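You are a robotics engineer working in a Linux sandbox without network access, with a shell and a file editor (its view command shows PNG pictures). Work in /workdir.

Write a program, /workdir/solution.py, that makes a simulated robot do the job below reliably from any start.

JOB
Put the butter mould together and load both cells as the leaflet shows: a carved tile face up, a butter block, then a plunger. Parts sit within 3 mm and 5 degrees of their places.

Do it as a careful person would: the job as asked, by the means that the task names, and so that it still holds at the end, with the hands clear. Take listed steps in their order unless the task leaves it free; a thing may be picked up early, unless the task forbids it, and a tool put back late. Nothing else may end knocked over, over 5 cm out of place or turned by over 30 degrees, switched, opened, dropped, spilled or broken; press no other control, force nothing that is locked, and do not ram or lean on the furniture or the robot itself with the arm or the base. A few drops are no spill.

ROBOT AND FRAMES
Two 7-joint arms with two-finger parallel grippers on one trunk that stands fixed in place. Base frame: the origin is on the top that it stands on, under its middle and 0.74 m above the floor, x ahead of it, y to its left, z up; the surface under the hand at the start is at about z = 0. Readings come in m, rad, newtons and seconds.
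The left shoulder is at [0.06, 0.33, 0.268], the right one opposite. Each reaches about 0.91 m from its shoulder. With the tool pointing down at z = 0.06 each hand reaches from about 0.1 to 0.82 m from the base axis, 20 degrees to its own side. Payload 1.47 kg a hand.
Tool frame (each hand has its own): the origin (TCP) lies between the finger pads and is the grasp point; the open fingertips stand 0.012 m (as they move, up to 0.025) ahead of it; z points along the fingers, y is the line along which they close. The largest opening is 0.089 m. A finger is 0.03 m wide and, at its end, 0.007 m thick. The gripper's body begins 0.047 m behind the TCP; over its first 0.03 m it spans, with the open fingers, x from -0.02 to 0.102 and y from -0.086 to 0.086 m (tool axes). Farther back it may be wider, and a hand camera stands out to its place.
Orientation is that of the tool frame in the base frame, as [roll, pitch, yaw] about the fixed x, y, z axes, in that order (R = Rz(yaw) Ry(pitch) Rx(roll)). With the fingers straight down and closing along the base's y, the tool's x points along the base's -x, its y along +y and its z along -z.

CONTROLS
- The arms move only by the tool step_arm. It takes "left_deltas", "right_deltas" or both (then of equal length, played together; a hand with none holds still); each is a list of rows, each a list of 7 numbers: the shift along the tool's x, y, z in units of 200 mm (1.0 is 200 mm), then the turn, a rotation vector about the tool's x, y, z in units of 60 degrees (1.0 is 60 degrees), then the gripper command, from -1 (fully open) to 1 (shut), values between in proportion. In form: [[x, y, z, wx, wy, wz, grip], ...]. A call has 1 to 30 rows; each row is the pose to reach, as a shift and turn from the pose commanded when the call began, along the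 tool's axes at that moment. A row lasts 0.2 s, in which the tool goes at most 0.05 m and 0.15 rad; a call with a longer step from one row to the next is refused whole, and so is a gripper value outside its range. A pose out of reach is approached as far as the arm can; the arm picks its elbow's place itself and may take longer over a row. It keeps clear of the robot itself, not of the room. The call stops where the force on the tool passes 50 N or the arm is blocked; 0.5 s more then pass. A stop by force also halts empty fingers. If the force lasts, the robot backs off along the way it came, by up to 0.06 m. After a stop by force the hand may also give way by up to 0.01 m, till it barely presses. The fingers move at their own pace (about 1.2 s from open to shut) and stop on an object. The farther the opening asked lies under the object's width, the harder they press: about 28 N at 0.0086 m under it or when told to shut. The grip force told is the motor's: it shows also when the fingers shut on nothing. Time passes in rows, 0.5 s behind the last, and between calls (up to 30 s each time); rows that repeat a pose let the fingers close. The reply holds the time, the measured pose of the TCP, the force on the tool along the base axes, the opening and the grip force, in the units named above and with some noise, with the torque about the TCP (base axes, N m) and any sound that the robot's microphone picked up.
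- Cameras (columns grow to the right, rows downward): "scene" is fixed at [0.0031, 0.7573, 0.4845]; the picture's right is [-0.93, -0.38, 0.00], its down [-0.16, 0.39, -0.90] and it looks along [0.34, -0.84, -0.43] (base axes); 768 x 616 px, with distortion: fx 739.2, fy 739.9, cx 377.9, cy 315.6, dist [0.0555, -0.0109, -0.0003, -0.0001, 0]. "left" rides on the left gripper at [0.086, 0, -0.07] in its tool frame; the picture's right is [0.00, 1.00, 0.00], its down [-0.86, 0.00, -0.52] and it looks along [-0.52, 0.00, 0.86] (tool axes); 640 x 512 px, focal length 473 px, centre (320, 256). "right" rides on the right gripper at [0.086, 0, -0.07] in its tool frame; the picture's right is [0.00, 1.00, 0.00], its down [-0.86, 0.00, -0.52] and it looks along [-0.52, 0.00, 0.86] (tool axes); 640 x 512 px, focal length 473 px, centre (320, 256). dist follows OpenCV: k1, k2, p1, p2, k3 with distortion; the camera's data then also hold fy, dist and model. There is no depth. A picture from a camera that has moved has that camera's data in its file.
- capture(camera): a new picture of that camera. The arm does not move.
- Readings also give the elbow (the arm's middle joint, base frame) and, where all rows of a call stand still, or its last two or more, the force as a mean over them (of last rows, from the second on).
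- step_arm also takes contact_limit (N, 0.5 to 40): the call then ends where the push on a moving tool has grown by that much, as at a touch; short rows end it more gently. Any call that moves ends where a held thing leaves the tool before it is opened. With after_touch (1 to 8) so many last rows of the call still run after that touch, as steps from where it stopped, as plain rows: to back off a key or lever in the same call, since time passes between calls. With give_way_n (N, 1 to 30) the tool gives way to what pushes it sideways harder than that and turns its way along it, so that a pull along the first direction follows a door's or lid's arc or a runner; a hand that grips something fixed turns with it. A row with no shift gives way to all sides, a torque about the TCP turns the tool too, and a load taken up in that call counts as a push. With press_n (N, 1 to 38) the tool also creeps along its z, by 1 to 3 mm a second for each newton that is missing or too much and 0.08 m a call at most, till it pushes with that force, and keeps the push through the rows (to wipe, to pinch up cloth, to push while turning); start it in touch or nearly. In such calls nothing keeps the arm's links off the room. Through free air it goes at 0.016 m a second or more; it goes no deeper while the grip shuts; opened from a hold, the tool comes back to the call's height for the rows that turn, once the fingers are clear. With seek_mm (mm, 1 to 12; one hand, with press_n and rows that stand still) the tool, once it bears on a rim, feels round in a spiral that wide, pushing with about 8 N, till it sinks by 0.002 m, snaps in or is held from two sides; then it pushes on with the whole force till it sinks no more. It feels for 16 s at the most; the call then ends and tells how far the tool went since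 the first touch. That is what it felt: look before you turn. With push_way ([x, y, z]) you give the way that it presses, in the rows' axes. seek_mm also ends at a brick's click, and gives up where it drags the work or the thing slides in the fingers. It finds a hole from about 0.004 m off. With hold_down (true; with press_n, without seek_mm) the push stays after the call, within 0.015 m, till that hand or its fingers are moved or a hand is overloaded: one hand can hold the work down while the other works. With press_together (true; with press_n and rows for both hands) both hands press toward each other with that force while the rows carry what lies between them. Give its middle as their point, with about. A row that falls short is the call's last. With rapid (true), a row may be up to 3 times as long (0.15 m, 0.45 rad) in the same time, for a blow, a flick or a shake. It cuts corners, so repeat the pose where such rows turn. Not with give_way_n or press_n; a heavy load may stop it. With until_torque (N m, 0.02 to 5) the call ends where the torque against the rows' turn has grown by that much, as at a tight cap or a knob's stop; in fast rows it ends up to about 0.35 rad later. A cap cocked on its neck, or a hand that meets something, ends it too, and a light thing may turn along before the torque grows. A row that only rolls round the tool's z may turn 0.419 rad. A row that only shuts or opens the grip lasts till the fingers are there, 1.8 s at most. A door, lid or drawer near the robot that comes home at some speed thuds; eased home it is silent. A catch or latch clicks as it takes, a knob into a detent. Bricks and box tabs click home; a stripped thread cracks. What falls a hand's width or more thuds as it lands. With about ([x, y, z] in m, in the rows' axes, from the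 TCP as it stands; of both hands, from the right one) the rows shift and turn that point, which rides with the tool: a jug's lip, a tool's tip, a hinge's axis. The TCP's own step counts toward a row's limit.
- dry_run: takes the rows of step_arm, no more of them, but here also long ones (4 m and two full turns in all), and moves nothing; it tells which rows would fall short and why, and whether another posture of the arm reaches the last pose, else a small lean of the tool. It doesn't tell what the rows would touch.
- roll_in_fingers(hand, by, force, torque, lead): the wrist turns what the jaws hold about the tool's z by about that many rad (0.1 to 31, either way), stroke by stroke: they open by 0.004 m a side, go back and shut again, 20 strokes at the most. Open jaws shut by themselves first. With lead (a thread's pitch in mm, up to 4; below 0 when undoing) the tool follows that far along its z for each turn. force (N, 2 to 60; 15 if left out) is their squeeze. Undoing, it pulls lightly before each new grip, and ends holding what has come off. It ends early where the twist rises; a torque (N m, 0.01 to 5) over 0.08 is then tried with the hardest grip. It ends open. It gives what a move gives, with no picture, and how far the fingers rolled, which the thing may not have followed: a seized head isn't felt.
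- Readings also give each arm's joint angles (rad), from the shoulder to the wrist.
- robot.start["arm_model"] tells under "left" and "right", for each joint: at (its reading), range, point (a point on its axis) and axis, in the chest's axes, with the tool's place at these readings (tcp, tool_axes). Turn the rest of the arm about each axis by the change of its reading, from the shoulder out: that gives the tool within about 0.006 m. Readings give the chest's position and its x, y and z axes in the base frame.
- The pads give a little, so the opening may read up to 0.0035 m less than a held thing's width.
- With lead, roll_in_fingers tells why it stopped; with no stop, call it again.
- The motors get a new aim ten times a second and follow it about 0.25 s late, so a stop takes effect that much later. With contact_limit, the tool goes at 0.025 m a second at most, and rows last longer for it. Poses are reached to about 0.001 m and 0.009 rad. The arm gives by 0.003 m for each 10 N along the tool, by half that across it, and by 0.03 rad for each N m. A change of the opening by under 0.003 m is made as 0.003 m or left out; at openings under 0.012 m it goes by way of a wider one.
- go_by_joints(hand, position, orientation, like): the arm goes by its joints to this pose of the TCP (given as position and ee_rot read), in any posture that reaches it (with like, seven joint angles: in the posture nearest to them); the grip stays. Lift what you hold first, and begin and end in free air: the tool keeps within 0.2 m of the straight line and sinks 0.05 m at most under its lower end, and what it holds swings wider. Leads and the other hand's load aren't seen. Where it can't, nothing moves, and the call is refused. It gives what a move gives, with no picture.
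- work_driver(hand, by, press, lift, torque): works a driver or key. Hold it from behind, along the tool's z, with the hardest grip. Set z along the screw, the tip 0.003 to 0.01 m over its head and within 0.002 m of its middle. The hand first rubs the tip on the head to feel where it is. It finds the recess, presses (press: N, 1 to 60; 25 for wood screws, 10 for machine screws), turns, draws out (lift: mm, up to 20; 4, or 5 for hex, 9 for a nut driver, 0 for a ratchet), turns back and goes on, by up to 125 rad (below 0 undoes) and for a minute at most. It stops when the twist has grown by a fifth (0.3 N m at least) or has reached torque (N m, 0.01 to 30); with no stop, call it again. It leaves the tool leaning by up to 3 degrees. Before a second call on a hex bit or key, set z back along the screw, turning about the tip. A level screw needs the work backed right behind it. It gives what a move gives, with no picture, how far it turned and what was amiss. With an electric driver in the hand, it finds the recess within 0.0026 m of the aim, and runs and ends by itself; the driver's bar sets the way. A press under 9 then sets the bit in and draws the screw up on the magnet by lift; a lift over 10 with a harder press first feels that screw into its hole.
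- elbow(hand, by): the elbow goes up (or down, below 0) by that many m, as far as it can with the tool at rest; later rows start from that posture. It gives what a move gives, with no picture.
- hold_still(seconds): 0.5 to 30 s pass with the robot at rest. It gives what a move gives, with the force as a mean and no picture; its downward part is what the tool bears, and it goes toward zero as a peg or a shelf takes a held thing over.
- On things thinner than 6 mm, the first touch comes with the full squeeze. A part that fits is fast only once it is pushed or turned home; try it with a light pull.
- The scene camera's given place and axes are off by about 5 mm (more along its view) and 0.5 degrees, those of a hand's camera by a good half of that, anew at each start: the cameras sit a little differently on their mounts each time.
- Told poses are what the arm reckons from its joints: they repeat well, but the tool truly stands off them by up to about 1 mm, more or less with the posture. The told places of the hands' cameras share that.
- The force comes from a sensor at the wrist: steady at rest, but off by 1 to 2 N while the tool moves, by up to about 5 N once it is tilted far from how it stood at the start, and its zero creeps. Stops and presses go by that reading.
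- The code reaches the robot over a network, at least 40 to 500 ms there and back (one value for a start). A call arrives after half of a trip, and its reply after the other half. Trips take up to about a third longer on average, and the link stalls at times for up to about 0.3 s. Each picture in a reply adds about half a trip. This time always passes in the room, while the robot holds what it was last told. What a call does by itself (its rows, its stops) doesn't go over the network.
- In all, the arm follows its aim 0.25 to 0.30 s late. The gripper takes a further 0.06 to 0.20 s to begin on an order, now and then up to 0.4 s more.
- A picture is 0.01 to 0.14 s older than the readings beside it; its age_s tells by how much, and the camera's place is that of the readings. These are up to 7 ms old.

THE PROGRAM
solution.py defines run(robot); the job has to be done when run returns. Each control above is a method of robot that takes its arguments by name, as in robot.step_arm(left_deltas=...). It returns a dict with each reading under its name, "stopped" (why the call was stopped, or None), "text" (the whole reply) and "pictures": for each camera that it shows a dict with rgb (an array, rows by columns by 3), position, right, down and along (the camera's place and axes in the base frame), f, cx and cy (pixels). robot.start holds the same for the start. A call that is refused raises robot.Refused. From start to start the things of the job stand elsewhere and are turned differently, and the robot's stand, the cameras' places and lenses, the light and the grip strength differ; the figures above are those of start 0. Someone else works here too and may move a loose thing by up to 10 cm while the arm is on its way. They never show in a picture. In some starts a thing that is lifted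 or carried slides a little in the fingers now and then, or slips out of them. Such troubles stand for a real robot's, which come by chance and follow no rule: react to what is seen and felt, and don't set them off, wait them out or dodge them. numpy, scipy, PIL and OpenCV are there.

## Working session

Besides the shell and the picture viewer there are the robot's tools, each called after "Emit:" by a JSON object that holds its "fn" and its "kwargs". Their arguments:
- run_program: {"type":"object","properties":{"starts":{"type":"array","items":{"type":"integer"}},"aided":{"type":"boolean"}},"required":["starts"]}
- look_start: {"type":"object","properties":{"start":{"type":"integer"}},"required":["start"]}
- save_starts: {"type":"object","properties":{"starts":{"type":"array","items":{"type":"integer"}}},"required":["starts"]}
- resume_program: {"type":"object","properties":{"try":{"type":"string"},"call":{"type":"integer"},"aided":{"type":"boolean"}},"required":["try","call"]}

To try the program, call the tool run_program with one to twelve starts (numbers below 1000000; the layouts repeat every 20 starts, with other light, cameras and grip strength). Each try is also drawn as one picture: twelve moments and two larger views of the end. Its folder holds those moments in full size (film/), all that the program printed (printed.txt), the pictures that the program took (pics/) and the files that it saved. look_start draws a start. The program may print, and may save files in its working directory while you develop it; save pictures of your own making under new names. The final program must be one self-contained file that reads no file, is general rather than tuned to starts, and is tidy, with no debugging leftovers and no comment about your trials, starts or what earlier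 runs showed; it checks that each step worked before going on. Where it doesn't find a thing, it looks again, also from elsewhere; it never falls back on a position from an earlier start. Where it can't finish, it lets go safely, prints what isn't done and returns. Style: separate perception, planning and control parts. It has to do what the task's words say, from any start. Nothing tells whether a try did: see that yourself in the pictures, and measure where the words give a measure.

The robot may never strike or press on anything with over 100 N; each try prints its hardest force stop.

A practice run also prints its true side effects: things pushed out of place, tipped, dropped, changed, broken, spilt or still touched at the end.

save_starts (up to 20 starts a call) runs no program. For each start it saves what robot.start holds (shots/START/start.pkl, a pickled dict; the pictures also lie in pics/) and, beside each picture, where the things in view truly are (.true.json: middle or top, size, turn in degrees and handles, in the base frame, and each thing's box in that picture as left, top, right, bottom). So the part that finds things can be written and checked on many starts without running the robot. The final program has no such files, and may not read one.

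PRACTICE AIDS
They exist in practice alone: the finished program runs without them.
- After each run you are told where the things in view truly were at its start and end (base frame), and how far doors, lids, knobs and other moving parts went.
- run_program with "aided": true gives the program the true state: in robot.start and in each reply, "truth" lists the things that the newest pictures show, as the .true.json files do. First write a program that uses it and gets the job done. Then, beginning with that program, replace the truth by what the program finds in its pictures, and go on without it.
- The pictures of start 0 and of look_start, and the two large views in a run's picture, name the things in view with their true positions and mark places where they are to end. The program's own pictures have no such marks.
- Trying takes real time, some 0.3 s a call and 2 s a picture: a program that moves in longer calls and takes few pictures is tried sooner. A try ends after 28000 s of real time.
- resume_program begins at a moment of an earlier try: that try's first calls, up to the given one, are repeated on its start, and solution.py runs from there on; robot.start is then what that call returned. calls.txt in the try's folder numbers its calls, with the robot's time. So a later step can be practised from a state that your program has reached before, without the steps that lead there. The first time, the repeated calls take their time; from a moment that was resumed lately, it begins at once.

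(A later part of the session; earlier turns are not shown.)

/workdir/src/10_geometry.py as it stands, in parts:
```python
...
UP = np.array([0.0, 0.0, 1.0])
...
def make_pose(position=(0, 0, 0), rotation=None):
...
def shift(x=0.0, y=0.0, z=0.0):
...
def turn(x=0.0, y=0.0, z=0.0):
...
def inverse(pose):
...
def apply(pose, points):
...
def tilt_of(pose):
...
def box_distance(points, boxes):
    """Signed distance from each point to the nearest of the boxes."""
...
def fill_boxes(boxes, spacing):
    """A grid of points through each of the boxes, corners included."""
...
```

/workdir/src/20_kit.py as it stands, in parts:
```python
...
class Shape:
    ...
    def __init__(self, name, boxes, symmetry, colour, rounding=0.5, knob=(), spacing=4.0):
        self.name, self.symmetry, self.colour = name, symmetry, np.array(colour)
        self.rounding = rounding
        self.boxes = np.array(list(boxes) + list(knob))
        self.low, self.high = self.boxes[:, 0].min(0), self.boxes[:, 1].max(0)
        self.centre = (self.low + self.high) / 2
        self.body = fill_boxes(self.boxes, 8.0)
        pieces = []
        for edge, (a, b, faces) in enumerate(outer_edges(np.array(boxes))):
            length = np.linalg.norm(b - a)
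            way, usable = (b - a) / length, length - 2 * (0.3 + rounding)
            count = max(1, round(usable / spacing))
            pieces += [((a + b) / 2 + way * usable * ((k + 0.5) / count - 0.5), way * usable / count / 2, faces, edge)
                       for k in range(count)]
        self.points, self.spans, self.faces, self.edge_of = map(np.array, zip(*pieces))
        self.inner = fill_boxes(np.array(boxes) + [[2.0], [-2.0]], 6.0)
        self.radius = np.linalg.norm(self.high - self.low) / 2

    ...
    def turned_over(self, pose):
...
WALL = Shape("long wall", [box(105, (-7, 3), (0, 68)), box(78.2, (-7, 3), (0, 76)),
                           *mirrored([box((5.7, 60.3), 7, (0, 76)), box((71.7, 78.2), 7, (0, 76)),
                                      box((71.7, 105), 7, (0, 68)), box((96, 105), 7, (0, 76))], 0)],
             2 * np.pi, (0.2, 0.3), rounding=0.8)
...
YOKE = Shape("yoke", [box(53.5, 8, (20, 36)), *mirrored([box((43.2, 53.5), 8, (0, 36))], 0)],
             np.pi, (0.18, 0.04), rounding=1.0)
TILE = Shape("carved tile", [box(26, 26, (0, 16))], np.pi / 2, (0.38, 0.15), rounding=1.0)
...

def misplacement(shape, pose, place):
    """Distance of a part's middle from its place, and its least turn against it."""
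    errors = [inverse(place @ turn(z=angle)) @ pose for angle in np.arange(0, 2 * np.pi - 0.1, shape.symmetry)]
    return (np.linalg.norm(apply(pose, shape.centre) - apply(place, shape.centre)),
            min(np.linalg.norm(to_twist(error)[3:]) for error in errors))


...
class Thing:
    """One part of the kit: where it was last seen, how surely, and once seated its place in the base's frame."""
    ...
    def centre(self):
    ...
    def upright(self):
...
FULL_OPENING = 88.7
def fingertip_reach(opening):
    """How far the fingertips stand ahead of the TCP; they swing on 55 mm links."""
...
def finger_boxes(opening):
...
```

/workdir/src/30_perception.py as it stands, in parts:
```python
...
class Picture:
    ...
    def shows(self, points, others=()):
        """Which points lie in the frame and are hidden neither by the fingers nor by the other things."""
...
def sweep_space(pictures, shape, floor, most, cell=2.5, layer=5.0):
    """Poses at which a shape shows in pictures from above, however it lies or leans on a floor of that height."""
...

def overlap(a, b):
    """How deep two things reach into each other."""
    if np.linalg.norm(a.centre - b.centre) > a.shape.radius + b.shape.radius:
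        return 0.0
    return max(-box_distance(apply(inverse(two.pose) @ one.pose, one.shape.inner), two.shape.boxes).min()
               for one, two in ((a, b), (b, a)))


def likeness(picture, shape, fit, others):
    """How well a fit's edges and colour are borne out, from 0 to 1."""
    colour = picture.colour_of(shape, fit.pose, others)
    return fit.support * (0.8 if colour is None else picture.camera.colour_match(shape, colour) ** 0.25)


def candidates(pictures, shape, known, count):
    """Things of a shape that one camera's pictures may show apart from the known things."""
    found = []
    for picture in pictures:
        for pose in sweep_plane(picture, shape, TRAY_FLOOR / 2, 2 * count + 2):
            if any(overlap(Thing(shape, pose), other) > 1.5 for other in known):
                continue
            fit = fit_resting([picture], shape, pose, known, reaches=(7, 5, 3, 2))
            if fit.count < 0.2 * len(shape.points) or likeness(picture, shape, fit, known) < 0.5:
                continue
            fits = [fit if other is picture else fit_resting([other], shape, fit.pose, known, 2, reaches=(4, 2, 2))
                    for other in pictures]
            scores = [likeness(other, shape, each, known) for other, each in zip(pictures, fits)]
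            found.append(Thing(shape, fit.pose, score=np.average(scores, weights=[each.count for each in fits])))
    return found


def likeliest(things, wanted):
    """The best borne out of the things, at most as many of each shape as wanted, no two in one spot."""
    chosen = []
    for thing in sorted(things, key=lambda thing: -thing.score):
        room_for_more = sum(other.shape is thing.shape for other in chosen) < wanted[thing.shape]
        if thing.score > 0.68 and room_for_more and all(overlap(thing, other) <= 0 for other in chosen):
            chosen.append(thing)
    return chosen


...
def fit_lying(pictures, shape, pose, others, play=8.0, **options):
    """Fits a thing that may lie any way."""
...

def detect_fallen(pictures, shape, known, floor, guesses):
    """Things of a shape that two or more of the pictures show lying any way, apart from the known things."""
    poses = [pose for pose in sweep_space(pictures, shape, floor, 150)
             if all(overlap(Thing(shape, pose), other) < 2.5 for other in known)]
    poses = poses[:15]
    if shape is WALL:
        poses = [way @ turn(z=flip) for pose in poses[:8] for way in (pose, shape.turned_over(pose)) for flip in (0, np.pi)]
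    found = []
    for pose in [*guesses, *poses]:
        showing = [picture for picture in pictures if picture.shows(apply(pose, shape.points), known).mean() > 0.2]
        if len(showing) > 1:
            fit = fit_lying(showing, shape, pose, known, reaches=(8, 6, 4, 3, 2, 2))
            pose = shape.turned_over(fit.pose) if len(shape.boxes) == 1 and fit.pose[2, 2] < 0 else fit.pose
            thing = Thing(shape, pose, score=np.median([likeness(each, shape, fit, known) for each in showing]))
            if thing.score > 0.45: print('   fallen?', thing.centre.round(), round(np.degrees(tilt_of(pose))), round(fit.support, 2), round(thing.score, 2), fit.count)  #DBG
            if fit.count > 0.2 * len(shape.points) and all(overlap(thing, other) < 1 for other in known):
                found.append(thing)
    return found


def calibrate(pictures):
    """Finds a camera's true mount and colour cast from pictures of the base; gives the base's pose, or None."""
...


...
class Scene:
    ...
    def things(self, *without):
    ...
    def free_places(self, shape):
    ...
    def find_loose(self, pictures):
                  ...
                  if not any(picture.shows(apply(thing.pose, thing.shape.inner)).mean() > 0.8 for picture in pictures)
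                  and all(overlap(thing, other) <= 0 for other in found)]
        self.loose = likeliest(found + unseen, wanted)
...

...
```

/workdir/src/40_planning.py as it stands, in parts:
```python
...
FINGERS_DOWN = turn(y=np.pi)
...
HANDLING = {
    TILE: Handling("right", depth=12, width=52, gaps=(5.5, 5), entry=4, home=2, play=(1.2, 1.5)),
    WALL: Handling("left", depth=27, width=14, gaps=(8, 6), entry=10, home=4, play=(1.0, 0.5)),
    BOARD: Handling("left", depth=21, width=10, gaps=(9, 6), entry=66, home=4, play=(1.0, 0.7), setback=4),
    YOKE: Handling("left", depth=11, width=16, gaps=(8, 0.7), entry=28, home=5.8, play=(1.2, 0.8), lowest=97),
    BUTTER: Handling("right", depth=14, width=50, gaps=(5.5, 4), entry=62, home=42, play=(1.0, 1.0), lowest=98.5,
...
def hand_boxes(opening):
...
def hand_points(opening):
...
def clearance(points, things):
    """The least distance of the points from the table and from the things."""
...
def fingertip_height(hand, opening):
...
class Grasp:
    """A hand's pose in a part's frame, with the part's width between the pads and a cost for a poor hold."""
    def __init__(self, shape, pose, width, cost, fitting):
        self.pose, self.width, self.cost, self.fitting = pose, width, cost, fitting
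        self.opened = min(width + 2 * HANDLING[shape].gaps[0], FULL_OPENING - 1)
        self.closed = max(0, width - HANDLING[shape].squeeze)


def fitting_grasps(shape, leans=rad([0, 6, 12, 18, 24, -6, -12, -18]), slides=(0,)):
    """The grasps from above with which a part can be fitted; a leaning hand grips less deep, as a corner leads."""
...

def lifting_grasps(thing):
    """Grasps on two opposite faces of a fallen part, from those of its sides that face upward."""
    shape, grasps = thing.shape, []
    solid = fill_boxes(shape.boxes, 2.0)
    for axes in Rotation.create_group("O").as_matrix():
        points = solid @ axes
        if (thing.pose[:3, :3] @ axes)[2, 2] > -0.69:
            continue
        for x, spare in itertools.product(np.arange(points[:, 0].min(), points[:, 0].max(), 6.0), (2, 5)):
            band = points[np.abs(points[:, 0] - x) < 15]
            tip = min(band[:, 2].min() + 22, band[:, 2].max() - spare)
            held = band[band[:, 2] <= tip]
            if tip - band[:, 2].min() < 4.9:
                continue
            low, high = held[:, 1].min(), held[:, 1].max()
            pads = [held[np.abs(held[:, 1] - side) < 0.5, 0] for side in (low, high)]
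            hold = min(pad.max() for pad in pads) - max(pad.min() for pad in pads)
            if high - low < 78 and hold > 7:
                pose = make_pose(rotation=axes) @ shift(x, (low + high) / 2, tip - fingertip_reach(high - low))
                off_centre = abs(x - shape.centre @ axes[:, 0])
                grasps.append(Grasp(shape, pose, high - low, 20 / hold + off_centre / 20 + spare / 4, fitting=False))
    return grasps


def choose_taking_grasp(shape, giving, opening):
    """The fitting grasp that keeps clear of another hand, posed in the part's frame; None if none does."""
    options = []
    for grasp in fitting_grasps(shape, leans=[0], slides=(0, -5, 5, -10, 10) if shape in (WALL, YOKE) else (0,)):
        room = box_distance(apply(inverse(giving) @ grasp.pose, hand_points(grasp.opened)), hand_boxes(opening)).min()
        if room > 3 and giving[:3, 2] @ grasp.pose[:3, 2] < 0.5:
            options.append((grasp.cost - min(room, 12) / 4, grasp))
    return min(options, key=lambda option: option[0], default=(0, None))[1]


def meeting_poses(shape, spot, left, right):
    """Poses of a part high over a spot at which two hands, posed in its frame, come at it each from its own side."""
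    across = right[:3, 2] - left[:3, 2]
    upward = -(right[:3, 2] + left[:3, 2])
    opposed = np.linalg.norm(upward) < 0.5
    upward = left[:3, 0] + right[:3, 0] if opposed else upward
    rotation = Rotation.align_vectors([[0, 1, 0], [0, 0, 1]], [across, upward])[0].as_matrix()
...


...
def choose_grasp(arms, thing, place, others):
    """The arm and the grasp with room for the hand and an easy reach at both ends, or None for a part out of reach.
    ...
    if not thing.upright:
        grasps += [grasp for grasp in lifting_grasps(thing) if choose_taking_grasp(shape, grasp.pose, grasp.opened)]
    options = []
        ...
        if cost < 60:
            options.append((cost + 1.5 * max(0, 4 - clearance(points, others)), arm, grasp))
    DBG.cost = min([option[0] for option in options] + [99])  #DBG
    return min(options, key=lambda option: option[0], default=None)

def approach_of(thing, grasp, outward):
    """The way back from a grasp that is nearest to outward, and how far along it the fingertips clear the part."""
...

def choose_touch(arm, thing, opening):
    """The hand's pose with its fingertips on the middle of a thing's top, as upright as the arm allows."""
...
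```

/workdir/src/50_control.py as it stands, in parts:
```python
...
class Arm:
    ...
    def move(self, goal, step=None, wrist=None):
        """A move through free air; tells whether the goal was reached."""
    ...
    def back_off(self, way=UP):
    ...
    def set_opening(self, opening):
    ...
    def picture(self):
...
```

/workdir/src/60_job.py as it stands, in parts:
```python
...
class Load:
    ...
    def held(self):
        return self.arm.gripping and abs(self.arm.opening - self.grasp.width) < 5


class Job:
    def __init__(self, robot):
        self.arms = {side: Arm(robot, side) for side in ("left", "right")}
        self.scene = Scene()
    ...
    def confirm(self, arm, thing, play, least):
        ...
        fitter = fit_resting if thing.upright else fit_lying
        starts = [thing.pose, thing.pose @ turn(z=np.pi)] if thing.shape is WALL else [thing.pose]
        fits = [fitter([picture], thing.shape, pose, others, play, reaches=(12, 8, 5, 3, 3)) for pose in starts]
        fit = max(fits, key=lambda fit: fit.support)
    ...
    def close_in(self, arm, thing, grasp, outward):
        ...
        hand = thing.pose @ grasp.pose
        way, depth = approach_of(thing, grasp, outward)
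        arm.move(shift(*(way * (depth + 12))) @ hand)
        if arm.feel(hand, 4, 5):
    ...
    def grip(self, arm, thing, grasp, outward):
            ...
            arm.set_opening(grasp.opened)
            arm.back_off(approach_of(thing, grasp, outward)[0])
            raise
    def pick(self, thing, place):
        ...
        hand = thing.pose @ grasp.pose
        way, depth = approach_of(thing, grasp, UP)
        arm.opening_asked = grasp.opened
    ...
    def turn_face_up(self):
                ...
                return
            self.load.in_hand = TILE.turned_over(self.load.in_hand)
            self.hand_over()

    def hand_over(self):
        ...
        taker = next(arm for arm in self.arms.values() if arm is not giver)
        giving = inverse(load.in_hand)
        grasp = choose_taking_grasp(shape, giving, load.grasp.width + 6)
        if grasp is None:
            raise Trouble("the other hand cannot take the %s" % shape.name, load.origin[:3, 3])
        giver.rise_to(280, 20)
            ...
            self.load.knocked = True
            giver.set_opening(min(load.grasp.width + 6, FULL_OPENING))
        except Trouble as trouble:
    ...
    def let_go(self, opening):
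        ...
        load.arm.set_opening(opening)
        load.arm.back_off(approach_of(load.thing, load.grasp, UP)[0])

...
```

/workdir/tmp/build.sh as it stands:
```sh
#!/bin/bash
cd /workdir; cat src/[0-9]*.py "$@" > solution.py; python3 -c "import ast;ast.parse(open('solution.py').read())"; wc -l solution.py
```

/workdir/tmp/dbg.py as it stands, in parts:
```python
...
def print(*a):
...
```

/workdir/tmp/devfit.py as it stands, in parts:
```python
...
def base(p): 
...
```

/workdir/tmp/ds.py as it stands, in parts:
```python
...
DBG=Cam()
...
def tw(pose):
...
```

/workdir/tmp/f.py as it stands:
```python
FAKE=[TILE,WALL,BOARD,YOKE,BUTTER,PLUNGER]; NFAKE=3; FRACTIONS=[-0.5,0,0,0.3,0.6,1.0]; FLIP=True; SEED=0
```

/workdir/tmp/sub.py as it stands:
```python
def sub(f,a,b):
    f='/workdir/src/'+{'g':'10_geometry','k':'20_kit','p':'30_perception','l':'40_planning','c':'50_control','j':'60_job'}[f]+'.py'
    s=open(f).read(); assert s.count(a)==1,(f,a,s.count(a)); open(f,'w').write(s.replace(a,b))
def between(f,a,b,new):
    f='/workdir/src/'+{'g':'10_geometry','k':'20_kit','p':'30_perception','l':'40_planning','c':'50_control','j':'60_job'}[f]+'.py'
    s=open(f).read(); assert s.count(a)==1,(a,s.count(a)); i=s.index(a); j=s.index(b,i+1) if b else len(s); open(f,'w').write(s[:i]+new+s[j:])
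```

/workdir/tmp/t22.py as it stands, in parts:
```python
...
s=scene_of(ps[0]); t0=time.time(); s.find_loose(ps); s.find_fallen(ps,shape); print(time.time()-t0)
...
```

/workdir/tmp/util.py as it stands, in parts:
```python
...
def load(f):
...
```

View /workdir/tmp/m1.png

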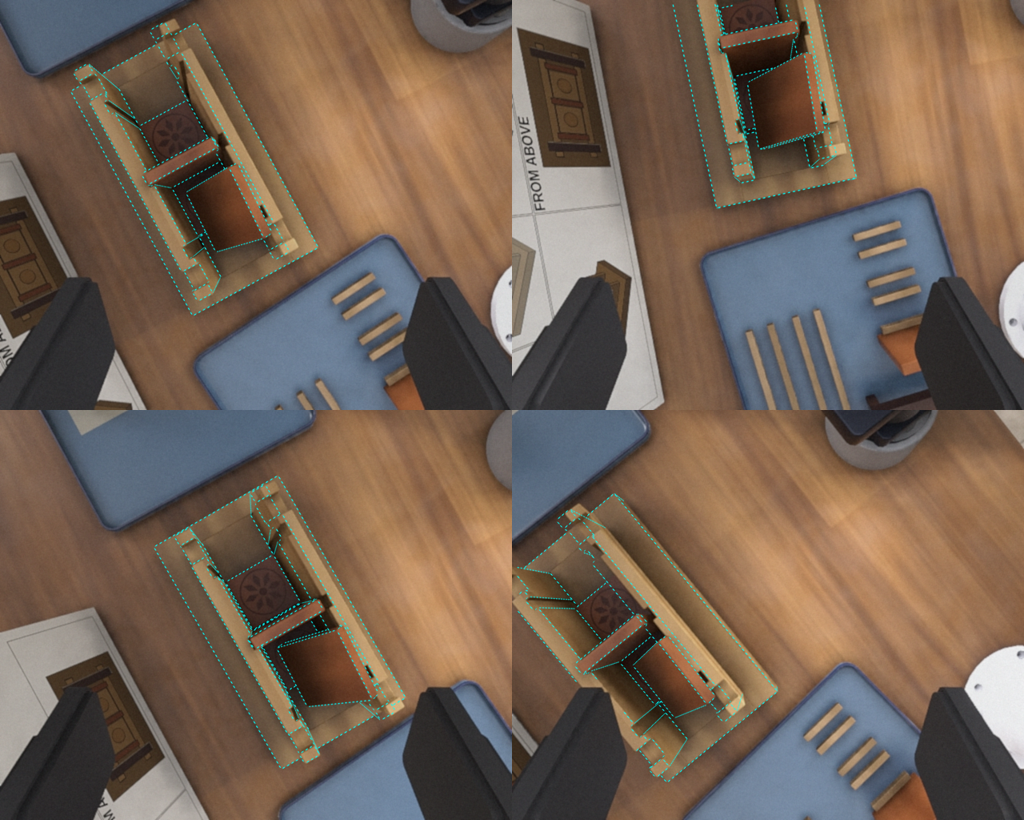

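```bash
cd /workdir && cat > tmp/e1.py <<'E'
import sys; sys.path.insert(0,'/workdir/tmp')
from sub import *
between('p','def detect_fallen(','def calibrate(','''def detect_fallen(pictures, shape, known, floor, guesses):
    """Things of a shape that two or more of the pictures show lying any way, apart from the known things."""
    found, tried = [], 0
    for pose in [*guesses, *sweep_space(pictures, shape, floor, 200)]:
        taken = known + [thing for thing in found if thing.score > 0.85]
        if tried > 30 or any(overlap(Thing(shape, pose), other) > 4 for other in taken):
            continue
        showing = [picture for picture in pictures if picture.shows(apply(pose, shape.points), known).mean() > 0.2]
        for start in lookalikes(shape, pose) if len(showing) > 1 else ():
            tried += 1
            fit = fit_lying(showing, shape, start, known, reaches=(8, 6, 4, 3, 2, 2))
            thing = Thing(shape, shape.turned_over(fit.pose) if shape.reversible and fit.pose[2, 2] < 0 else fit.pose,
                          score=np.median([likeness(picture, shape, fit, known) for picture in showing]))
            if thing.score > 0.6: print('   fallen?', floor, tried, thing.centre.round(), round(np.degrees(tilt_of(thing.pose))), round(fit.support, 2), round(thing.score, 2), fit.count)  #DBG
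            if fit.count > 0.2 * len(shape.points) and all(overlap(thing, other) < 3.5 for other in known):
                found.append(thing)
    return found


''')
sub('k','''        self.rounding = rounding
''','''        self.rounding, self.reversible = rounding, len(boxes) + len(knob) == 1
''')
sub('k','''def misplacement(''','''def lookalikes(shape, pose):
    """The poses that only fine detail tells apart: a wall has its grooves on one side, its notches on top."""
    if shape is not WALL:
        return [pose]
    return [way @ turn(z=angle) for way in (pose, shape.turned_over(pose)) for angle in (0, np.pi)]


def misplacement(''')
sub('j','''        starts = [thing.pose, thing.pose @ turn(z=np.pi)] if thing.shape is WALL else [thing.pose]
''','''        starts = lookalikes(thing.shape, thing.pose)[:2]
''')
between('l','def lifting_grasps(','def meeting_poses(','''def lifting_grasps(thing):
    """Grasps on two opposite faces of a fallen part, square to a side that faces upward or with the hand upright."""
    shape, grasps, ways = thing.shape, [], []
    for axes in Rotation.create_group("O").as_matrix():
        down = -thing.pose[2, :3] @ axes
        ways += [axes] if down[2] > 0.69 else []
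        if down[2] > 0.69 and abs(down[0]) > 0.2:
            ways.append(axes @ turn(y=np.arctan2(down[0], down[2]))[:3, :3])
    for axes in ways:
        points = fill_boxes(shape.boxes, 2.0) @ axes
        for x, spare in itertools.product(np.arange(points[:, 0].min(), points[:, 0].max(), 6.0), (2, 5)):
            band = points[np.abs(points[:, 0] - x) < 15]
            tip = min(band[:, 2].min() + 22, band[:, 2].max() - spare)
            if tip - band[:, 2].min() < 4.9:
                continue
            held = band[band[:, 2] <= tip]
            low, high = held[:, 1].min(), held[:, 1].max()
            pads = [held[np.abs(held[:, 1] - side) < 0.5, 0] for side in (low, high)]
            hold = min(pad.max() for pad in pads) - max(pad.min() for pad in pads)
            if high - low < 78 and hold > 7:
                pose = make_pose(rotation=axes) @ shift(x, (low + high) / 2, tip - fingertip_reach(high - low))
                off_centre = abs(x - shape.centre @ axes[:, 0])
                grasps.append(Grasp(shape, pose, high - low, 20 / hold + off_centre / 20 + spare / 4, fitting=False))
    return grasps


def choose_taking_grasp(shape, giving, opening):
    """The fitting grasp that keeps clear of another hand, posed in the part's frame; None if none does."""
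    options = []
    for grasp in fitting_grasps(shape, leans=[0], slides=(0, -5, 5, -10, 10) if shape in (WALL, YOKE) else (0,)):
        room = box_distance(apply(inverse(giving) @ grasp.pose, hand_points(grasp.opened)), hand_boxes(opening)).min()
        if room > 3 and giving[:3, 2] @ grasp.pose[:3, 2] < 0.5:
            options.append((grasp.cost - min(room, 12) / 4, grasp))
    return min(options, key=lambda option: option[0], default=(0, None))[1]


def can_be_taken_over(shape, grasp):
    """Tells whether the other hand can take a part out of a grasp; of a plain block, either end may become its top."""
    ends = [np.eye(4), shape.turned_over(np.eye(4))] if shape.reversible else [np.eye(4)]
    return any(choose_taking_grasp(shape, end @ grasp.pose, grasp.opened) for end in ends)


''')
sub('l','''if choose_taking_grasp(shape, grasp.pose, grasp.opened)]''','''if can_be_taken_over(shape, grasp)]''')
sub('j','''        giving = inverse(load.in_hand)
        grasp = choose_taking_grasp(shape, giving, load.grasp.width + 6)
        if grasp is None:
''','''        loose = min(load.grasp.width + 6, FULL_OPENING)
        if shape.reversible and not choose_taking_grasp(shape, inverse(load.in_hand), loose):
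            load.turn_over()
        giving = inverse(load.in_hand)
        grasp = choose_taking_grasp(shape, giving, loose)
        if grasp is None:
''')
sub('j','giver.set_opening(min(load.grasp.width + 6, FULL_OPENING))','giver.set_opening(loose)')
sub('j','''            self.load.in_hand = TILE.turned_over(self.load.in_hand)
''','''            self.load.turn_over()
''')
sub('j','''abs(self.arm.opening - self.grasp.width) < 5
''','''abs(self.arm.opening - self.grasp.width) < 5

    def turn_over(self):
        """From now on, the other end of a plain block counts as its top."""
        self.in_hand, self.origin = self.shape.turned_over(self.in_hand), self.shape.turned_over(self.origin)
''')
# approach_of works from the hand's pose
between('l','def approach_of(','def choose_touch(','''def approach_of(thing, hand, outward):
    """The way back from a hand's grasping pose that is nearest to outward, and how far along it the fingers are clear."""
    way = outward - (outward @ hand[:3, 1]) * hand[:3, 1]
    way /= np.linalg.norm(way)
    fingers = apply(hand, fill_boxes(finger_boxes(HANDLING[thing.shape].width), 40.0))
    return way, (thing.body @ way).max() - (fingers @ way).min()


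''')
sub('j','''        way, depth = approach_of(thing, grasp, outward)
        arm.move(shift(*(way * (depth + 12))) @ hand)''','''        way, depth = approach_of(thing, hand, outward)
        arm.move(shift(*(way * (depth + 12))) @ hand)''')
sub('j','arm.back_off(approach_of(thing, grasp, outward)[0])','arm.back_off(approach_of(thing, arm.pose, outward)[0])')
sub('j','way, depth = approach_of(thing, grasp, UP)','way, depth = approach_of(thing, hand, UP)')
sub('j','''            way, depth = approach_of(thing, grasp, outward)
            taker''','''            way, depth = approach_of(thing, thing.pose @ grasp.pose, outward)
            taker''')
sub('j','approach_of(load.thing, load.grasp, UP)','approach_of(load.thing, load.arm.pose, UP)')
E
python3 tmp/e1.py; python3 tmp/t22.py 028_start149 board 55 56 57 58 | cut -c1-250 | tail -n +2;  python3 tmp/t22.py 028_start157 wall 38 39 40 41 | cut -c1-250 | tail -n +2; python3 tmp/t20.py | awk '{print $1,$2,$3,$4,$5,$6,$NF}' | tr '\n' ';'
```

```text
   fallen? 30 3 [320.  33.  68.] 0 0.96 0.77 153
   fallen? 30 31 [326.  -6.  35.] 61 0.85 0.68 34
   fallen? 42 4 [320.  35.  68.] 4 0.98 0.78 153
   fallen? 42 15 [309.  83.  74.] 40 0.86 0.86 377
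fallen [('oard', [309, 83, 74], 40, 0.86), ('oard', [221, 322, 39], 0, 0.8)]
25.495650053024292
truth {('cross board', (0.222, 0.321, 0.041), 0), ('cross board', (0.321, 0.032, 0.067), 0), ('cross board', (0.31, 0.083, 0.073), 40)}
[309.  83.  74.] cost 17.292343080755042 left True 10 tips 77.34917837416282 clear -6.967580304821638 [  -4.      0.     77.86 -180.01    0.      0.  ]
[221. 322.  39.] cost 1.9531617481601367 left True 10 tips 53.7758966906897 clear 33.971673890075714 [   3.68   -0.     80.04 -177.8     0.     28.16]
   fallen? 3 1 [407. 255.  19.] 90 0.9 0.9 789
   fallen? 3 2 [407. 255.  19.] 90 0.94 0.94 1218
   fallen? 3 3 [407. 255.  19.] 91 0.87 0.87 1221
   fallen? 3 4 [407. 255.  19.] 90 0.79 0.78 791
   fallen? 3 5 [413. 222.  19.] 91 0.69 0.69 793
   fallen? 3 8 [413. 223.  18.] 89 0.71 0.7 787
fallen [('wall', [407, 255, 19], 90, 0.94)]
19.59744954109192
truth {('long mould wall', (0.366, -0.032, 0.058), 0), ('long mould wall', (0.407, 0.254, 0.019), 90)}
[407. 255.  19.] cost 9.984910809282875 left False 76.00000000000001 tips 16.468509856836732 clear 4.690534198282435 [39.   14.67 38.   90.01  0.    0.  ]
d tile side 7.5 r False 0.6s;d tile side- 7.6 r False 0.6s;d tile lean30 0.7 r True 1.7s;d tile lean60 1.9 r True 0.8s;d tile end 7.6 r False 0.6s;d tile over 9.9 r False 0.6s;g wall side 11.9 l False 2.8s;g wall side- 11.9 l False 2.7s;g wall lean30 0.9 l True 2.5s;g wall lean60 14.0 l False 2.9s;g wall end 7.8 l False 1.0s;g wall over 7.8 l False 2.7s;board side 9.6 l False 62.0 0.6s;board side- 9.7 l False 62.0 0.6s;board lean30 0.9 l True 10 0.7s;board lean60 7.3 l False 62.000000000000014 1.0s;board end 7.9 l False 10.000000000000002 0.4s;board over 7.7 l False 10.0 0.2s;yoke side 13.3 l False 36.00000000000001 1.1s;yoke side- 13.3 l False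 36.00000000000001 1.1s;yoke lean30 0.9 l True 16 1.3s;yoke lean60 17.6 l False 36.00000000000001 0.9s;yoke end 7.7 l False 16.000000000000004 0.8s;yoke over 9.2 l False 16.0 1.4s;block side 7.5 r False 40.00000000000001 0.8s;block side- 7.5 r False 40.00000000000001 0.8s;block lean30 0.6 r True 50 1.8s;block lean60 2.0 r True 50 1.2s;block end 7.5 r False 40.0 0.8s;block over 7.5 r False 50.0 0.6s;lunger side 7.6 r False 52.000000000000014 0.5s;lunger side- 7.6 r False 52.000000000000014 0.5s;lunger lean30 0.6 r True 28 0.8s;lunger lean60 2.0 r True 28 0.8s;lunger end 7.6 r False 52.0 0.5s;lunger over 7.5 r False 52.0 0.6s;lunger 111 7.6 r False 52.000000000000014 0.8s;
```

```bash
cd /workdir && cat > tmp/e1.py <<'E'
import sys; sys.path.insert(0,'/workdir/tmp')
from sub import *
between('p','def overlap(','def likeness(','''def overlap(a, b):
    """The larger share that one of two things has within the other."""
    if np.linalg.norm(a.centre - b.centre) > a.shape.radius + b.shape.radius:
        return 0.0
    return max((box_distance(apply(inverse(two.pose) @ one.pose, one.shape.inner), two.shape.boxes) < 0).mean()
               for one, two in ((a, b), (b, a)))


''')
sub('p','other) > 1.5 for other in known','other) > 0.05 for other in known')
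sub('p','all(overlap(thing, other) <= 0 for other in chosen)','all(overlap(thing, other) < 0.03 for other in chosen)')
sub('p','all(overlap(thing, other) <= 0 for other in found)','all(overlap(thing, other) < 0.03 for other in found)')
sub('p','other) > 4 for other in taken','other) > 0.2 for other in taken')
sub('p','other) < 3.5 for other in known','other) < 0.08 for other in known')
sub('l','''            options.append((cost + 1.5 * max(0, 4 - clearance(points, others)), arm, grasp))
''','''            room = clearance(points, others)
            options.append((cost + 1.5 * max(0, 4 - room) + 3 * max(0, -room), arm, grasp))
''')
sub('l','''    DBG.cost =''','''    DBG.options = options  #DBG
    DBG.cost =''')
E
python3 tmp/e1.py; cat >> tmp/t22.py <<'E'
t=[t for t in s.loose if t.shape is shape][0]; choose_grasp(arms,t,s.base.pose@s.free_places(shape)[0],s.things(t))
for c in sorted(DBG.options,key=lambda c:c[0])[:6]: print('  cost %.1f'%c[0],c[1].side,c[2].fitting,round(c[2].width),'tilt',np.degrees(tilt_of(t.pose@c[2].pose@FINGERS_DOWN)).round(),'tips %.0f'%fingertip_height(t.pose@c[2].pose,c[2].width),'clear %.1f'%clearance(apply(t.pose@c[2].pose,hand_points(c[2].opened)),s.things(t)),tw(c[2].pose))
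E
python3 tmp/t22.py 028_start149 board 55 56 57 58 | cut -c1-250 | tail -n +2
```

```text
   fallen? 30 13 [309.  83.  74.] 40 0.87 0.86 377
fallen [('oard', [309, 83, 74], 40, 0.86), ('oard', [221, 322, 39], 0, 0.8)]
19.797934770584106
truth {('cross board', (0.31, 0.083, 0.073), 40), ('cross board', (0.321, 0.032, 0.067), 0), ('cross board', (0.222, 0.321, 0.041), 0)}
[309.  83.  74.] cost 26.211182104966046 left False 62.000000000000014 tips 78.22804440145347 clear -2.6726591378382523 [   0.     15.2    59.45  104.39 -104.39   37.54]
[221. 322.  39.] cost 1.9531617481601367 left True 10 tips 53.7758966906897 clear 33.971673890075714 [   3.68   -0.     80.04 -177.8     0.     28.16]
  cost 26.2 left False 62 tilt 3.0 tips 78 clear -2.7 [   0.     15.2    59.45  104.39 -104.39   37.54]
  cost 27.0 left False 62 tilt 3.0 tips 78 clear -2.7 [   0.     15.2    59.45  104.39 -104.39   37.54]
  cost 30.0 left False 62 tilt 3.0 tips 78 clear -3.5 [  0.    14.55  59.99 104.39 104.39 -37.54]
  cost 30.8 left False 62 tilt 3.0 tips 78 clear -3.5 [  0.    14.55  59.99 104.39 104.39 -37.54]
  cost 33.7 left False 62 tilt 3.0 tips 72 clear -4.3 [  0.    15.25  51.41 104.39 104.39 -37.54]
  cost 34.5 left False 62 tilt 3.0 tips 72 clear -4.3 [  0.    15.25  51.41 104.39 104.39 -37.54]
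```

```bash
cd /workdir && cat > tmp/e1.py <<'E'
import sys; sys.path.insert(0,'/workdir/tmp')
from sub import *
sub('l','min(width + 2 * HANDLING[shape].gaps[0], FULL_OPENING - 1)','min(width + 2 * (HANDLING[shape].gaps[0] if fitting else 4.5), FULL_OPENING - 1)')
E
python3 tmp/e1.py; echo 'FAKE=[TILE,WALL,BOARD,YOKE,BUTTER,PLUNGER]; NFAKE=3; FRACTIONS=[-0.6,-0.3,0,0,0.3,0.6,0.85,1.0]; FLIP=False; SEED=1' > tmp/f.py; tmp/build.sh tmp/dbg.py tmp/f.py tmp/fake.py
```

```text
1764 solution.py
```

Emit:
{"fn": "run_program", "kwargs": {"starts": [160,162,163,164,165,166,168,170,172,174,175,178], "aided": true}}

```text
start 160: the program ran to its end; ended at 1345 s after 662 calls; force stops 0; side effects: none; picture: runs/030_start160/film.png
truly, at the start (base frame, m): mould base middle [0.394, -0.105, 0.015], turned 12.0 degrees; long mould wall middle [0.403, 0.256, 0.042], turned -68.0 degrees; long mould wall middle [0.357, 0.237, 0.042], turned 112.0 degrees; cross board middle [0.272, 0.192, 0.041], turned -68.0 degrees; cross board middle [0.291, 0.146, 0.041], turned -68.0 degrees; cross board middle [0.31, 0.1, 0.041], turned -68.0 degrees; mould yoke middle [0.237, 0.302, 0.022], turned -68.0 degrees; mould yoke middle [0.257, 0.251, 0.022], turned -68.0 degrees; carved tile middle [0.418, -0.284, 0.012], turned -88.0 degrees; butter block middle [0.415, -0.379, 0.024], turned -95.0 degrees; butter plunger middle [0.412, -0.474, 0.03], turned -92.0 degrees; carved tile middle [0.308, -0.28, 0.012], turned -97.0 degrees; butter block middle [0.267, -0.382, 0.024], turned 76.0 degrees; butter plunger middle [0.302, -0.47, 0.03], turned -87.0 degrees; wall tray middle [0.324, 0.224, 0.006], turned -68.0 degrees; print tray middle [0.359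, -0.377, 0.006], turned -92.0 degrees
truly, at the end (base frame, m): mould base middle [0.394, -0.105, 0.015], turned 12.0 degrees; long mould wall middle [0.387, -0.07, 0.058], turned -168.0 degrees; long mould wall middle [0.402, -0.139, 0.058], turned 12.0 degrees; cross board middle [0.459, -0.091, 0.067], turned 12.0 degrees; cross board middle [0.33, -0.118, 0.067], turned 12.0 degrees; cross board middle [0.394, -0.105, 0.067], turned 12.0 degrees; mould yoke middle [0.48, -0.087, 0.086], turned -168.0 degrees; mould yoke middle [0.309, -0.122, 0.086], turned 12.0 degrees; carved tile middle [0.362, -0.112, 0.034], turned -168.0 degrees; butter plunger middle [0.364, -0.111, 0.108], turned -79.0 degrees; carved tile middle [0.426, -0.097, 0.034], turned 102.0 degrees; butter plunger middle [0.428, -0.098, 0.108], turned -78.0 degrees; yellow t-shirt middle [0.31, 0.552, 0.022], its own corners (two of the hem, then the upper outer ends) [[0.333, 0.501, 0.003], [0.304, 0.556, 0.002], [0.372, 0.584, 0.001], [0.195, 0.508, 0.002]], the middle of its top edge [0.275, 0.597, 0.002], 22% lying open; print tray middle [0.359, -0.377, 0.006], turned -92.0 degrees; wall tray middle [0.324, 0.224, 0.006], turned -68.0 degrees
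FAKE drop carved tile 0.85 [ 403. -134.  102.] picture 22 143.7
LOST carved tile [ 403. -134.  102.] 42.5 147.1
Trying again: the carved tile slipped out of the fingers
FAKE drop yoke 0.6 [285.  38. 142.] picture 59 594.7
LOST yoke [286.  39. 141.] 5.8999999999999995 598.0
Trying again: the yoke slipped out of the fingers
short left [300. 480. 290.] [ 1.18  2.66  1.7   0.   -0.   -0.  ] [0.197, -0.84, -0.532, 2.443, -0.387, 1.471, -2.051]
Trying again: the yoke does not go in
Trying again: the yoke does not go in
FAKE drop plunger -0.6 [ 413. -473.   84.] picture 113 1230.3
LOST plunger [ 413. -473.   84.] 18.0 1233.8
Trying again: the plunger slipped out of the fingers
The mould is put together and both cells are loaded.
pictures 126 real 3138

start 162: the program ran to its end; ended at 709 s after 288 calls; force stops 0; side effects: none; picture: runs/030_start162/film.png
truly, at the start (base frame, m): mould base middle [0.368, -0.063, 0.015], turned -18.0 degrees; long mould wall middle [0.443, 0.229, 0.042], turned -89.0 degrees; long mould wall middle [0.393, 0.229, 0.042], turned 91.0 degrees; cross board middle [0.298, 0.218, 0.041], turned -89.0 degrees; cross board middle [0.299, 0.168, 0.041], turned -89.0 degrees; cross board middle [0.299, 0.118, 0.041], turned -89.0 degrees; mould yoke middle [0.305, 0.333, 0.022], turned -89.0 degrees; mould yoke middle [0.305, 0.278, 0.022], turned -89.0 degrees; carved tile middle [0.415, -0.28, 0.012], turned -85.0 degrees; butter block middle [0.418, -0.375, 0.024], turned -92.0 degrees; butter plunger middle [0.42, -0.47, 0.03], turned -89.0 degrees; carved tile middle [0.305, -0.282, 0.012], turned -94.0 degrees; butter block middle [0.308, -0.377, 0.024], turned -85.0 degrees; butter plunger middle [0.31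, -0.472, 0.03], turned -84.0 degrees; wall tray middle [0.358, 0.228, 0.006], turned -89.0 degrees; print tray middle [0.363, -0.376, 0.006], turned -89.0 degrees
truly, at the end (base frame, m): mould base middle [0.368, -0.063, 0.015], turned -18.0 degrees; long mould wall middle [0.363, -0.077, 0.049], turned -18.0 degrees; long mould wall middle [0.379, -0.03, 0.058], turned 162.0 degrees; cross board middle [0.298, 0.218, 0.041], turned -89.0 degrees; cross board middle [0.299, 0.168, 0.041], turned -89.0 degrees; cross board middle [0.299, 0.118, 0.041], turned -89.0 degrees; mould yoke middle [0.305, 0.333, 0.022], turned -89.0 degrees; mould yoke middle [0.305, 0.278, 0.022], turned -89.0 degrees; butter block middle [0.418, -0.375, 0.024], turned -92.0 degrees; butter plunger middle [0.42, -0.47, 0.03], turned -89.0 degrees; butter block middle [0.308, -0.377, 0.024], turned -85.0 degrees; butter plunger middle [0.31, -0.472, 0.03], turned -84.0 degrees; yellow t-shirt middle [0.31, 0.552, 0.022], its own corners (two of the hem, then the upper outer ends) [[0.333, 0.501, 0.003], [0.304, 0.556, 0.002], [0.372, 0.584, 0.001], [0.195, 0.508, 0.002]], the middle of its top edge [0.275, 0.597, 0.002], 22% lying open; print tray middle [0.363, -0.376, 0.006], turned -89.0 degrees; wall tray middle [0.358, 0.228, 0.006], turned -89.0 degrees
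FAKE drop carved tile 0.0 [ 414. -280.  103.] picture 17 88.6
LOST carved tile [ 414. -280.  103.] 42.3 91.4
Trying again: the carved tile slipped out of the fingers
FAKE drop long wall 1.0 [358. -98. 150.] picture 39 264.6
LOST long wall [357. -97. 150.] 3.3 267.8
Trying again: the long wall slipped out of the fingers
short left [402. -86.  95.] [ 1.57 -1.06 -3.89  0.    0.   -0.  ] [0.52, 0.417, 0.401, 1.918, -0.239, 0.857, 0.737]
Trying again: the fingers met something beside the long wall
short left [326. -67.  95.] [-0.58 -1.02 -4.41 -0.01 -0.01  0.  ] [0.553, 0.244, 0.449, 2.159, -0.178, 0.789, -2.335]
Trying again: the fingers met something beside the long wall
Trying again: the fingers met something beside the long wall
Trying again: the fingers met something beside the long wall
Trying again: the fingers met something beside the long wall
short left [400. -93. 210.] [-0.83 -2.77  1.55 -0.01 -0.    0.  ] [0.335, 0.304, 0.632, 1.777, -0.213, 1.126, 0.723]
Trying again: the fingers met something beside the long wall
Trying again: the fingers met something beside the long wall
Not done: the long wall could not be fitted. Not fitted: 1 x long wall, 3 x cross board, 2 x yoke, 2 x butter block, 2 x plunger.
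pictures 78 real 1732

start 163: the program ran to its end; ended at 2435 s after 1258 calls; force stops 0; side effects: none; picture: runs/030_start163/film.png
truly, at the start (base frame, m): mould base middle [0.33, -0.08, 0.015], turned -164.0 degrees; long mould wall middle [0.44, 0.211, 0.042], turned -86.0 degrees; long mould wall middle [0.39, 0.207, 0.042], turned 94.0 degrees; cross board middle [0.296, 0.19, 0.041], turned -86.0 degrees; cross board middle [0.3, 0.14, 0.041], turned -86.0 degrees; cross board middle [0.304, 0.09, 0.041], turned -86.0 degrees; mould yoke middle [0.295, 0.305, 0.022], turned -86.0 degrees; mould yoke middle [0.3, 0.25, 0.022], turned -86.0 degrees; carved tile middle [0.401, -0.292, 0.012], turned -80.0 degrees; butter block middle [0.411, -0.387, 0.024], turned -87.0 degrees; butter plunger middle [0.421, -0.481, 0.03], turned -84.0 degrees; carved tile middle [0.292, -0.304, 0.012], turned -89.0 degrees; butter block middle [0.302, -0.399, 0.024], turned -80.0 degrees; butter plunger middle [0.312, -0.493, 0.03], turned -79.0 degrees; print tray middle [0.356, -0.393, 0.006], turned -84.0 degrees; wall tray middle [0.355, 0.205, 0.006], turned -86.0 degrees
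truly, at the end (base frame, m): mould base middle [0.33, -0.08, 0.015], turned -164.0 degrees; long mould wall middle [0.322, -0.046, 0.058], turned -164.0 degrees; long mould wall middle [0.341, -0.113, 0.058], turned 16.0 degrees; cross board middle [0.395, -0.062, 0.067], turned -164.0 degrees; cross board middle [0.268, -0.098, 0.067], turned 16.0 degrees; cross board middle [0.331, -0.08, 0.067], turned 16.0 degrees; mould yoke middle [0.415, -0.056, 0.086], turned -164.0 degrees; mould yoke middle [0.248, -0.103, 0.086], turned -164.0 degrees; butter block middle [0.3, -0.088, 0.062], turned -74.0 degrees; butter plunger middle [0.299, -0.091, 0.108], turned -74.0 degrees; carved tile middle [0.363, -0.069, 0.034], turned -74.0 degrees; butter block middle [0.356, -0.069, 0.067], turned -74.0 degrees; butter plunger middle [0.316, -0.499, 0.03], turned -80.0 degrees; yellow t-shirt middle [0.31, 0.552, 0.022], its own corners (two of the hem, then the upper outer ends) [[0.333, 0.501, 0.003], [0.304, 0.556, 0.002], [0.372, 0.584, 0.001], [0.195, 0.508, 0.002]], the middle of its top edge [0.275, 0.597, 0.002], 22% lying open; print tray middle [0.357, -0.393, 0.006], turned -84.0 degrees; wall tray middle [0.356, 0.205, 0.006], turned -85.0 degrees
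   0.22] [0.264, 1.222, 1.623, 1.431, 1.885, -1.653, -3.06]
short left [ 308. -431.  169.] [-341.06  -91.97  -12.57    0.02    0.02    0.2 ] [0.318, 1.227, 1.606, 1.365, 1.876, -1.658, -3.06]
short left [353. -52. 355.] [-57.78  -8.01 145.58   0.2   -0.48  -0.54] [0.274, 1.203, 1.66, 1.419, 1.885, -1.655, -3.056]
short left [353. -52. 355.] [-56.02  -6.49 142.91   0.2   -0.47  -0.52] [0.258, 1.197, 1.672, 1.442, 1.887, -1.644, -3.058]
short left [343. -76. 230.] [-1.96  1.64 17.35  0.   -0.   -0.  ] [0.262, 1.185, 1.681, 1.429, 1.897, -1.656, -3.063]
short left [343. -76. 230.] [-2.02  2.4   9.6  -0.    0.01 -0.01] [0.258, 1.176, 1.691, 1.422, 1.908, -1.663, -3.058]
short left [300. 480. 290.] [ 349.88 -156.19   49.2     0.04    0.05   -0.19] [-0.37, 1.159, 1.981, 2.058, 2.091, -1.653, -3.063]
short left [300. 480. 290.] [ 341.76 -151.31   48.1     0.04    0.05   -0.19] [-0.4, 1.162, 1.998, 2.086, 2.101, -1.655, -3.063]
Trying again: the butter block is not where it was seen
short left [325. 107. 280.] [-1.17  3.16 29.89  0.01  0.   -0.01] [-0.401, 1.148, 2.016, 2.079, 2.112, -1.662, -3.053]
short left [325. 107. 280.] [-0.34  4.18 27.2   0.01  0.   -0.01] [-0.405, 1.133, 2.016, 2.073, 2.126, -1.655, -3.058]
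Refused: it found no way there; nothing moved
Refused: it found no way there; nothing moved
LOST butter block [380. 250. 271.] 46.5 959.2
Trying again: the butter block slipped out of the fingers
short right [461. 296. 294.] [ -7.28 -34.84  -2.44   0.    -0.    -0.01] [0.831, 1.004, -0.031, 0.449, 0.565, 1.618, -1.421]
short right [461. 296. 294.] [ -6.43 -34.33  -2.39   0.    -0.    -0.01] [0.82, 1.011, 0.017, 0.436, 0.524, 1.614, -1.408]
short right [ 300. -480.  290.] [-1.35  0.79  3.3   0.    0.    0.  ] [0.264, -0.846, -0.576, 2.431, -0.421, 1.48, -2.019]
A butter block may lie off the middle of its cell.
short right [362. -69. 154.] [ 2.16  0.43 -3.24 -0.    0.01 -0.01] [0.241, -0.155, 0.457, 2.412, 0.108, 0.86, 0.216]
short right [362. -69. 154.] [ 2.52 -0.16 -2.13  0.    0.01 -0.  ] [0.241, -0.154, 0.456, 2.412, 0.115, 0.859, 0.218]
Trying again: the plunger does not go in
Trying again: the plunger does not go in
Trying again: the plunger does not go in
Trying again: the plunger does not go in
Trying again: the plunger does not go in
Trying again: the plunger does not go in
Trying again: the plunger does not go in
Trying again: the plunger does not go in
Not done: the plunger could not be fitted. Not fitted: 1 x plunger.
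pictures 242 real 5991

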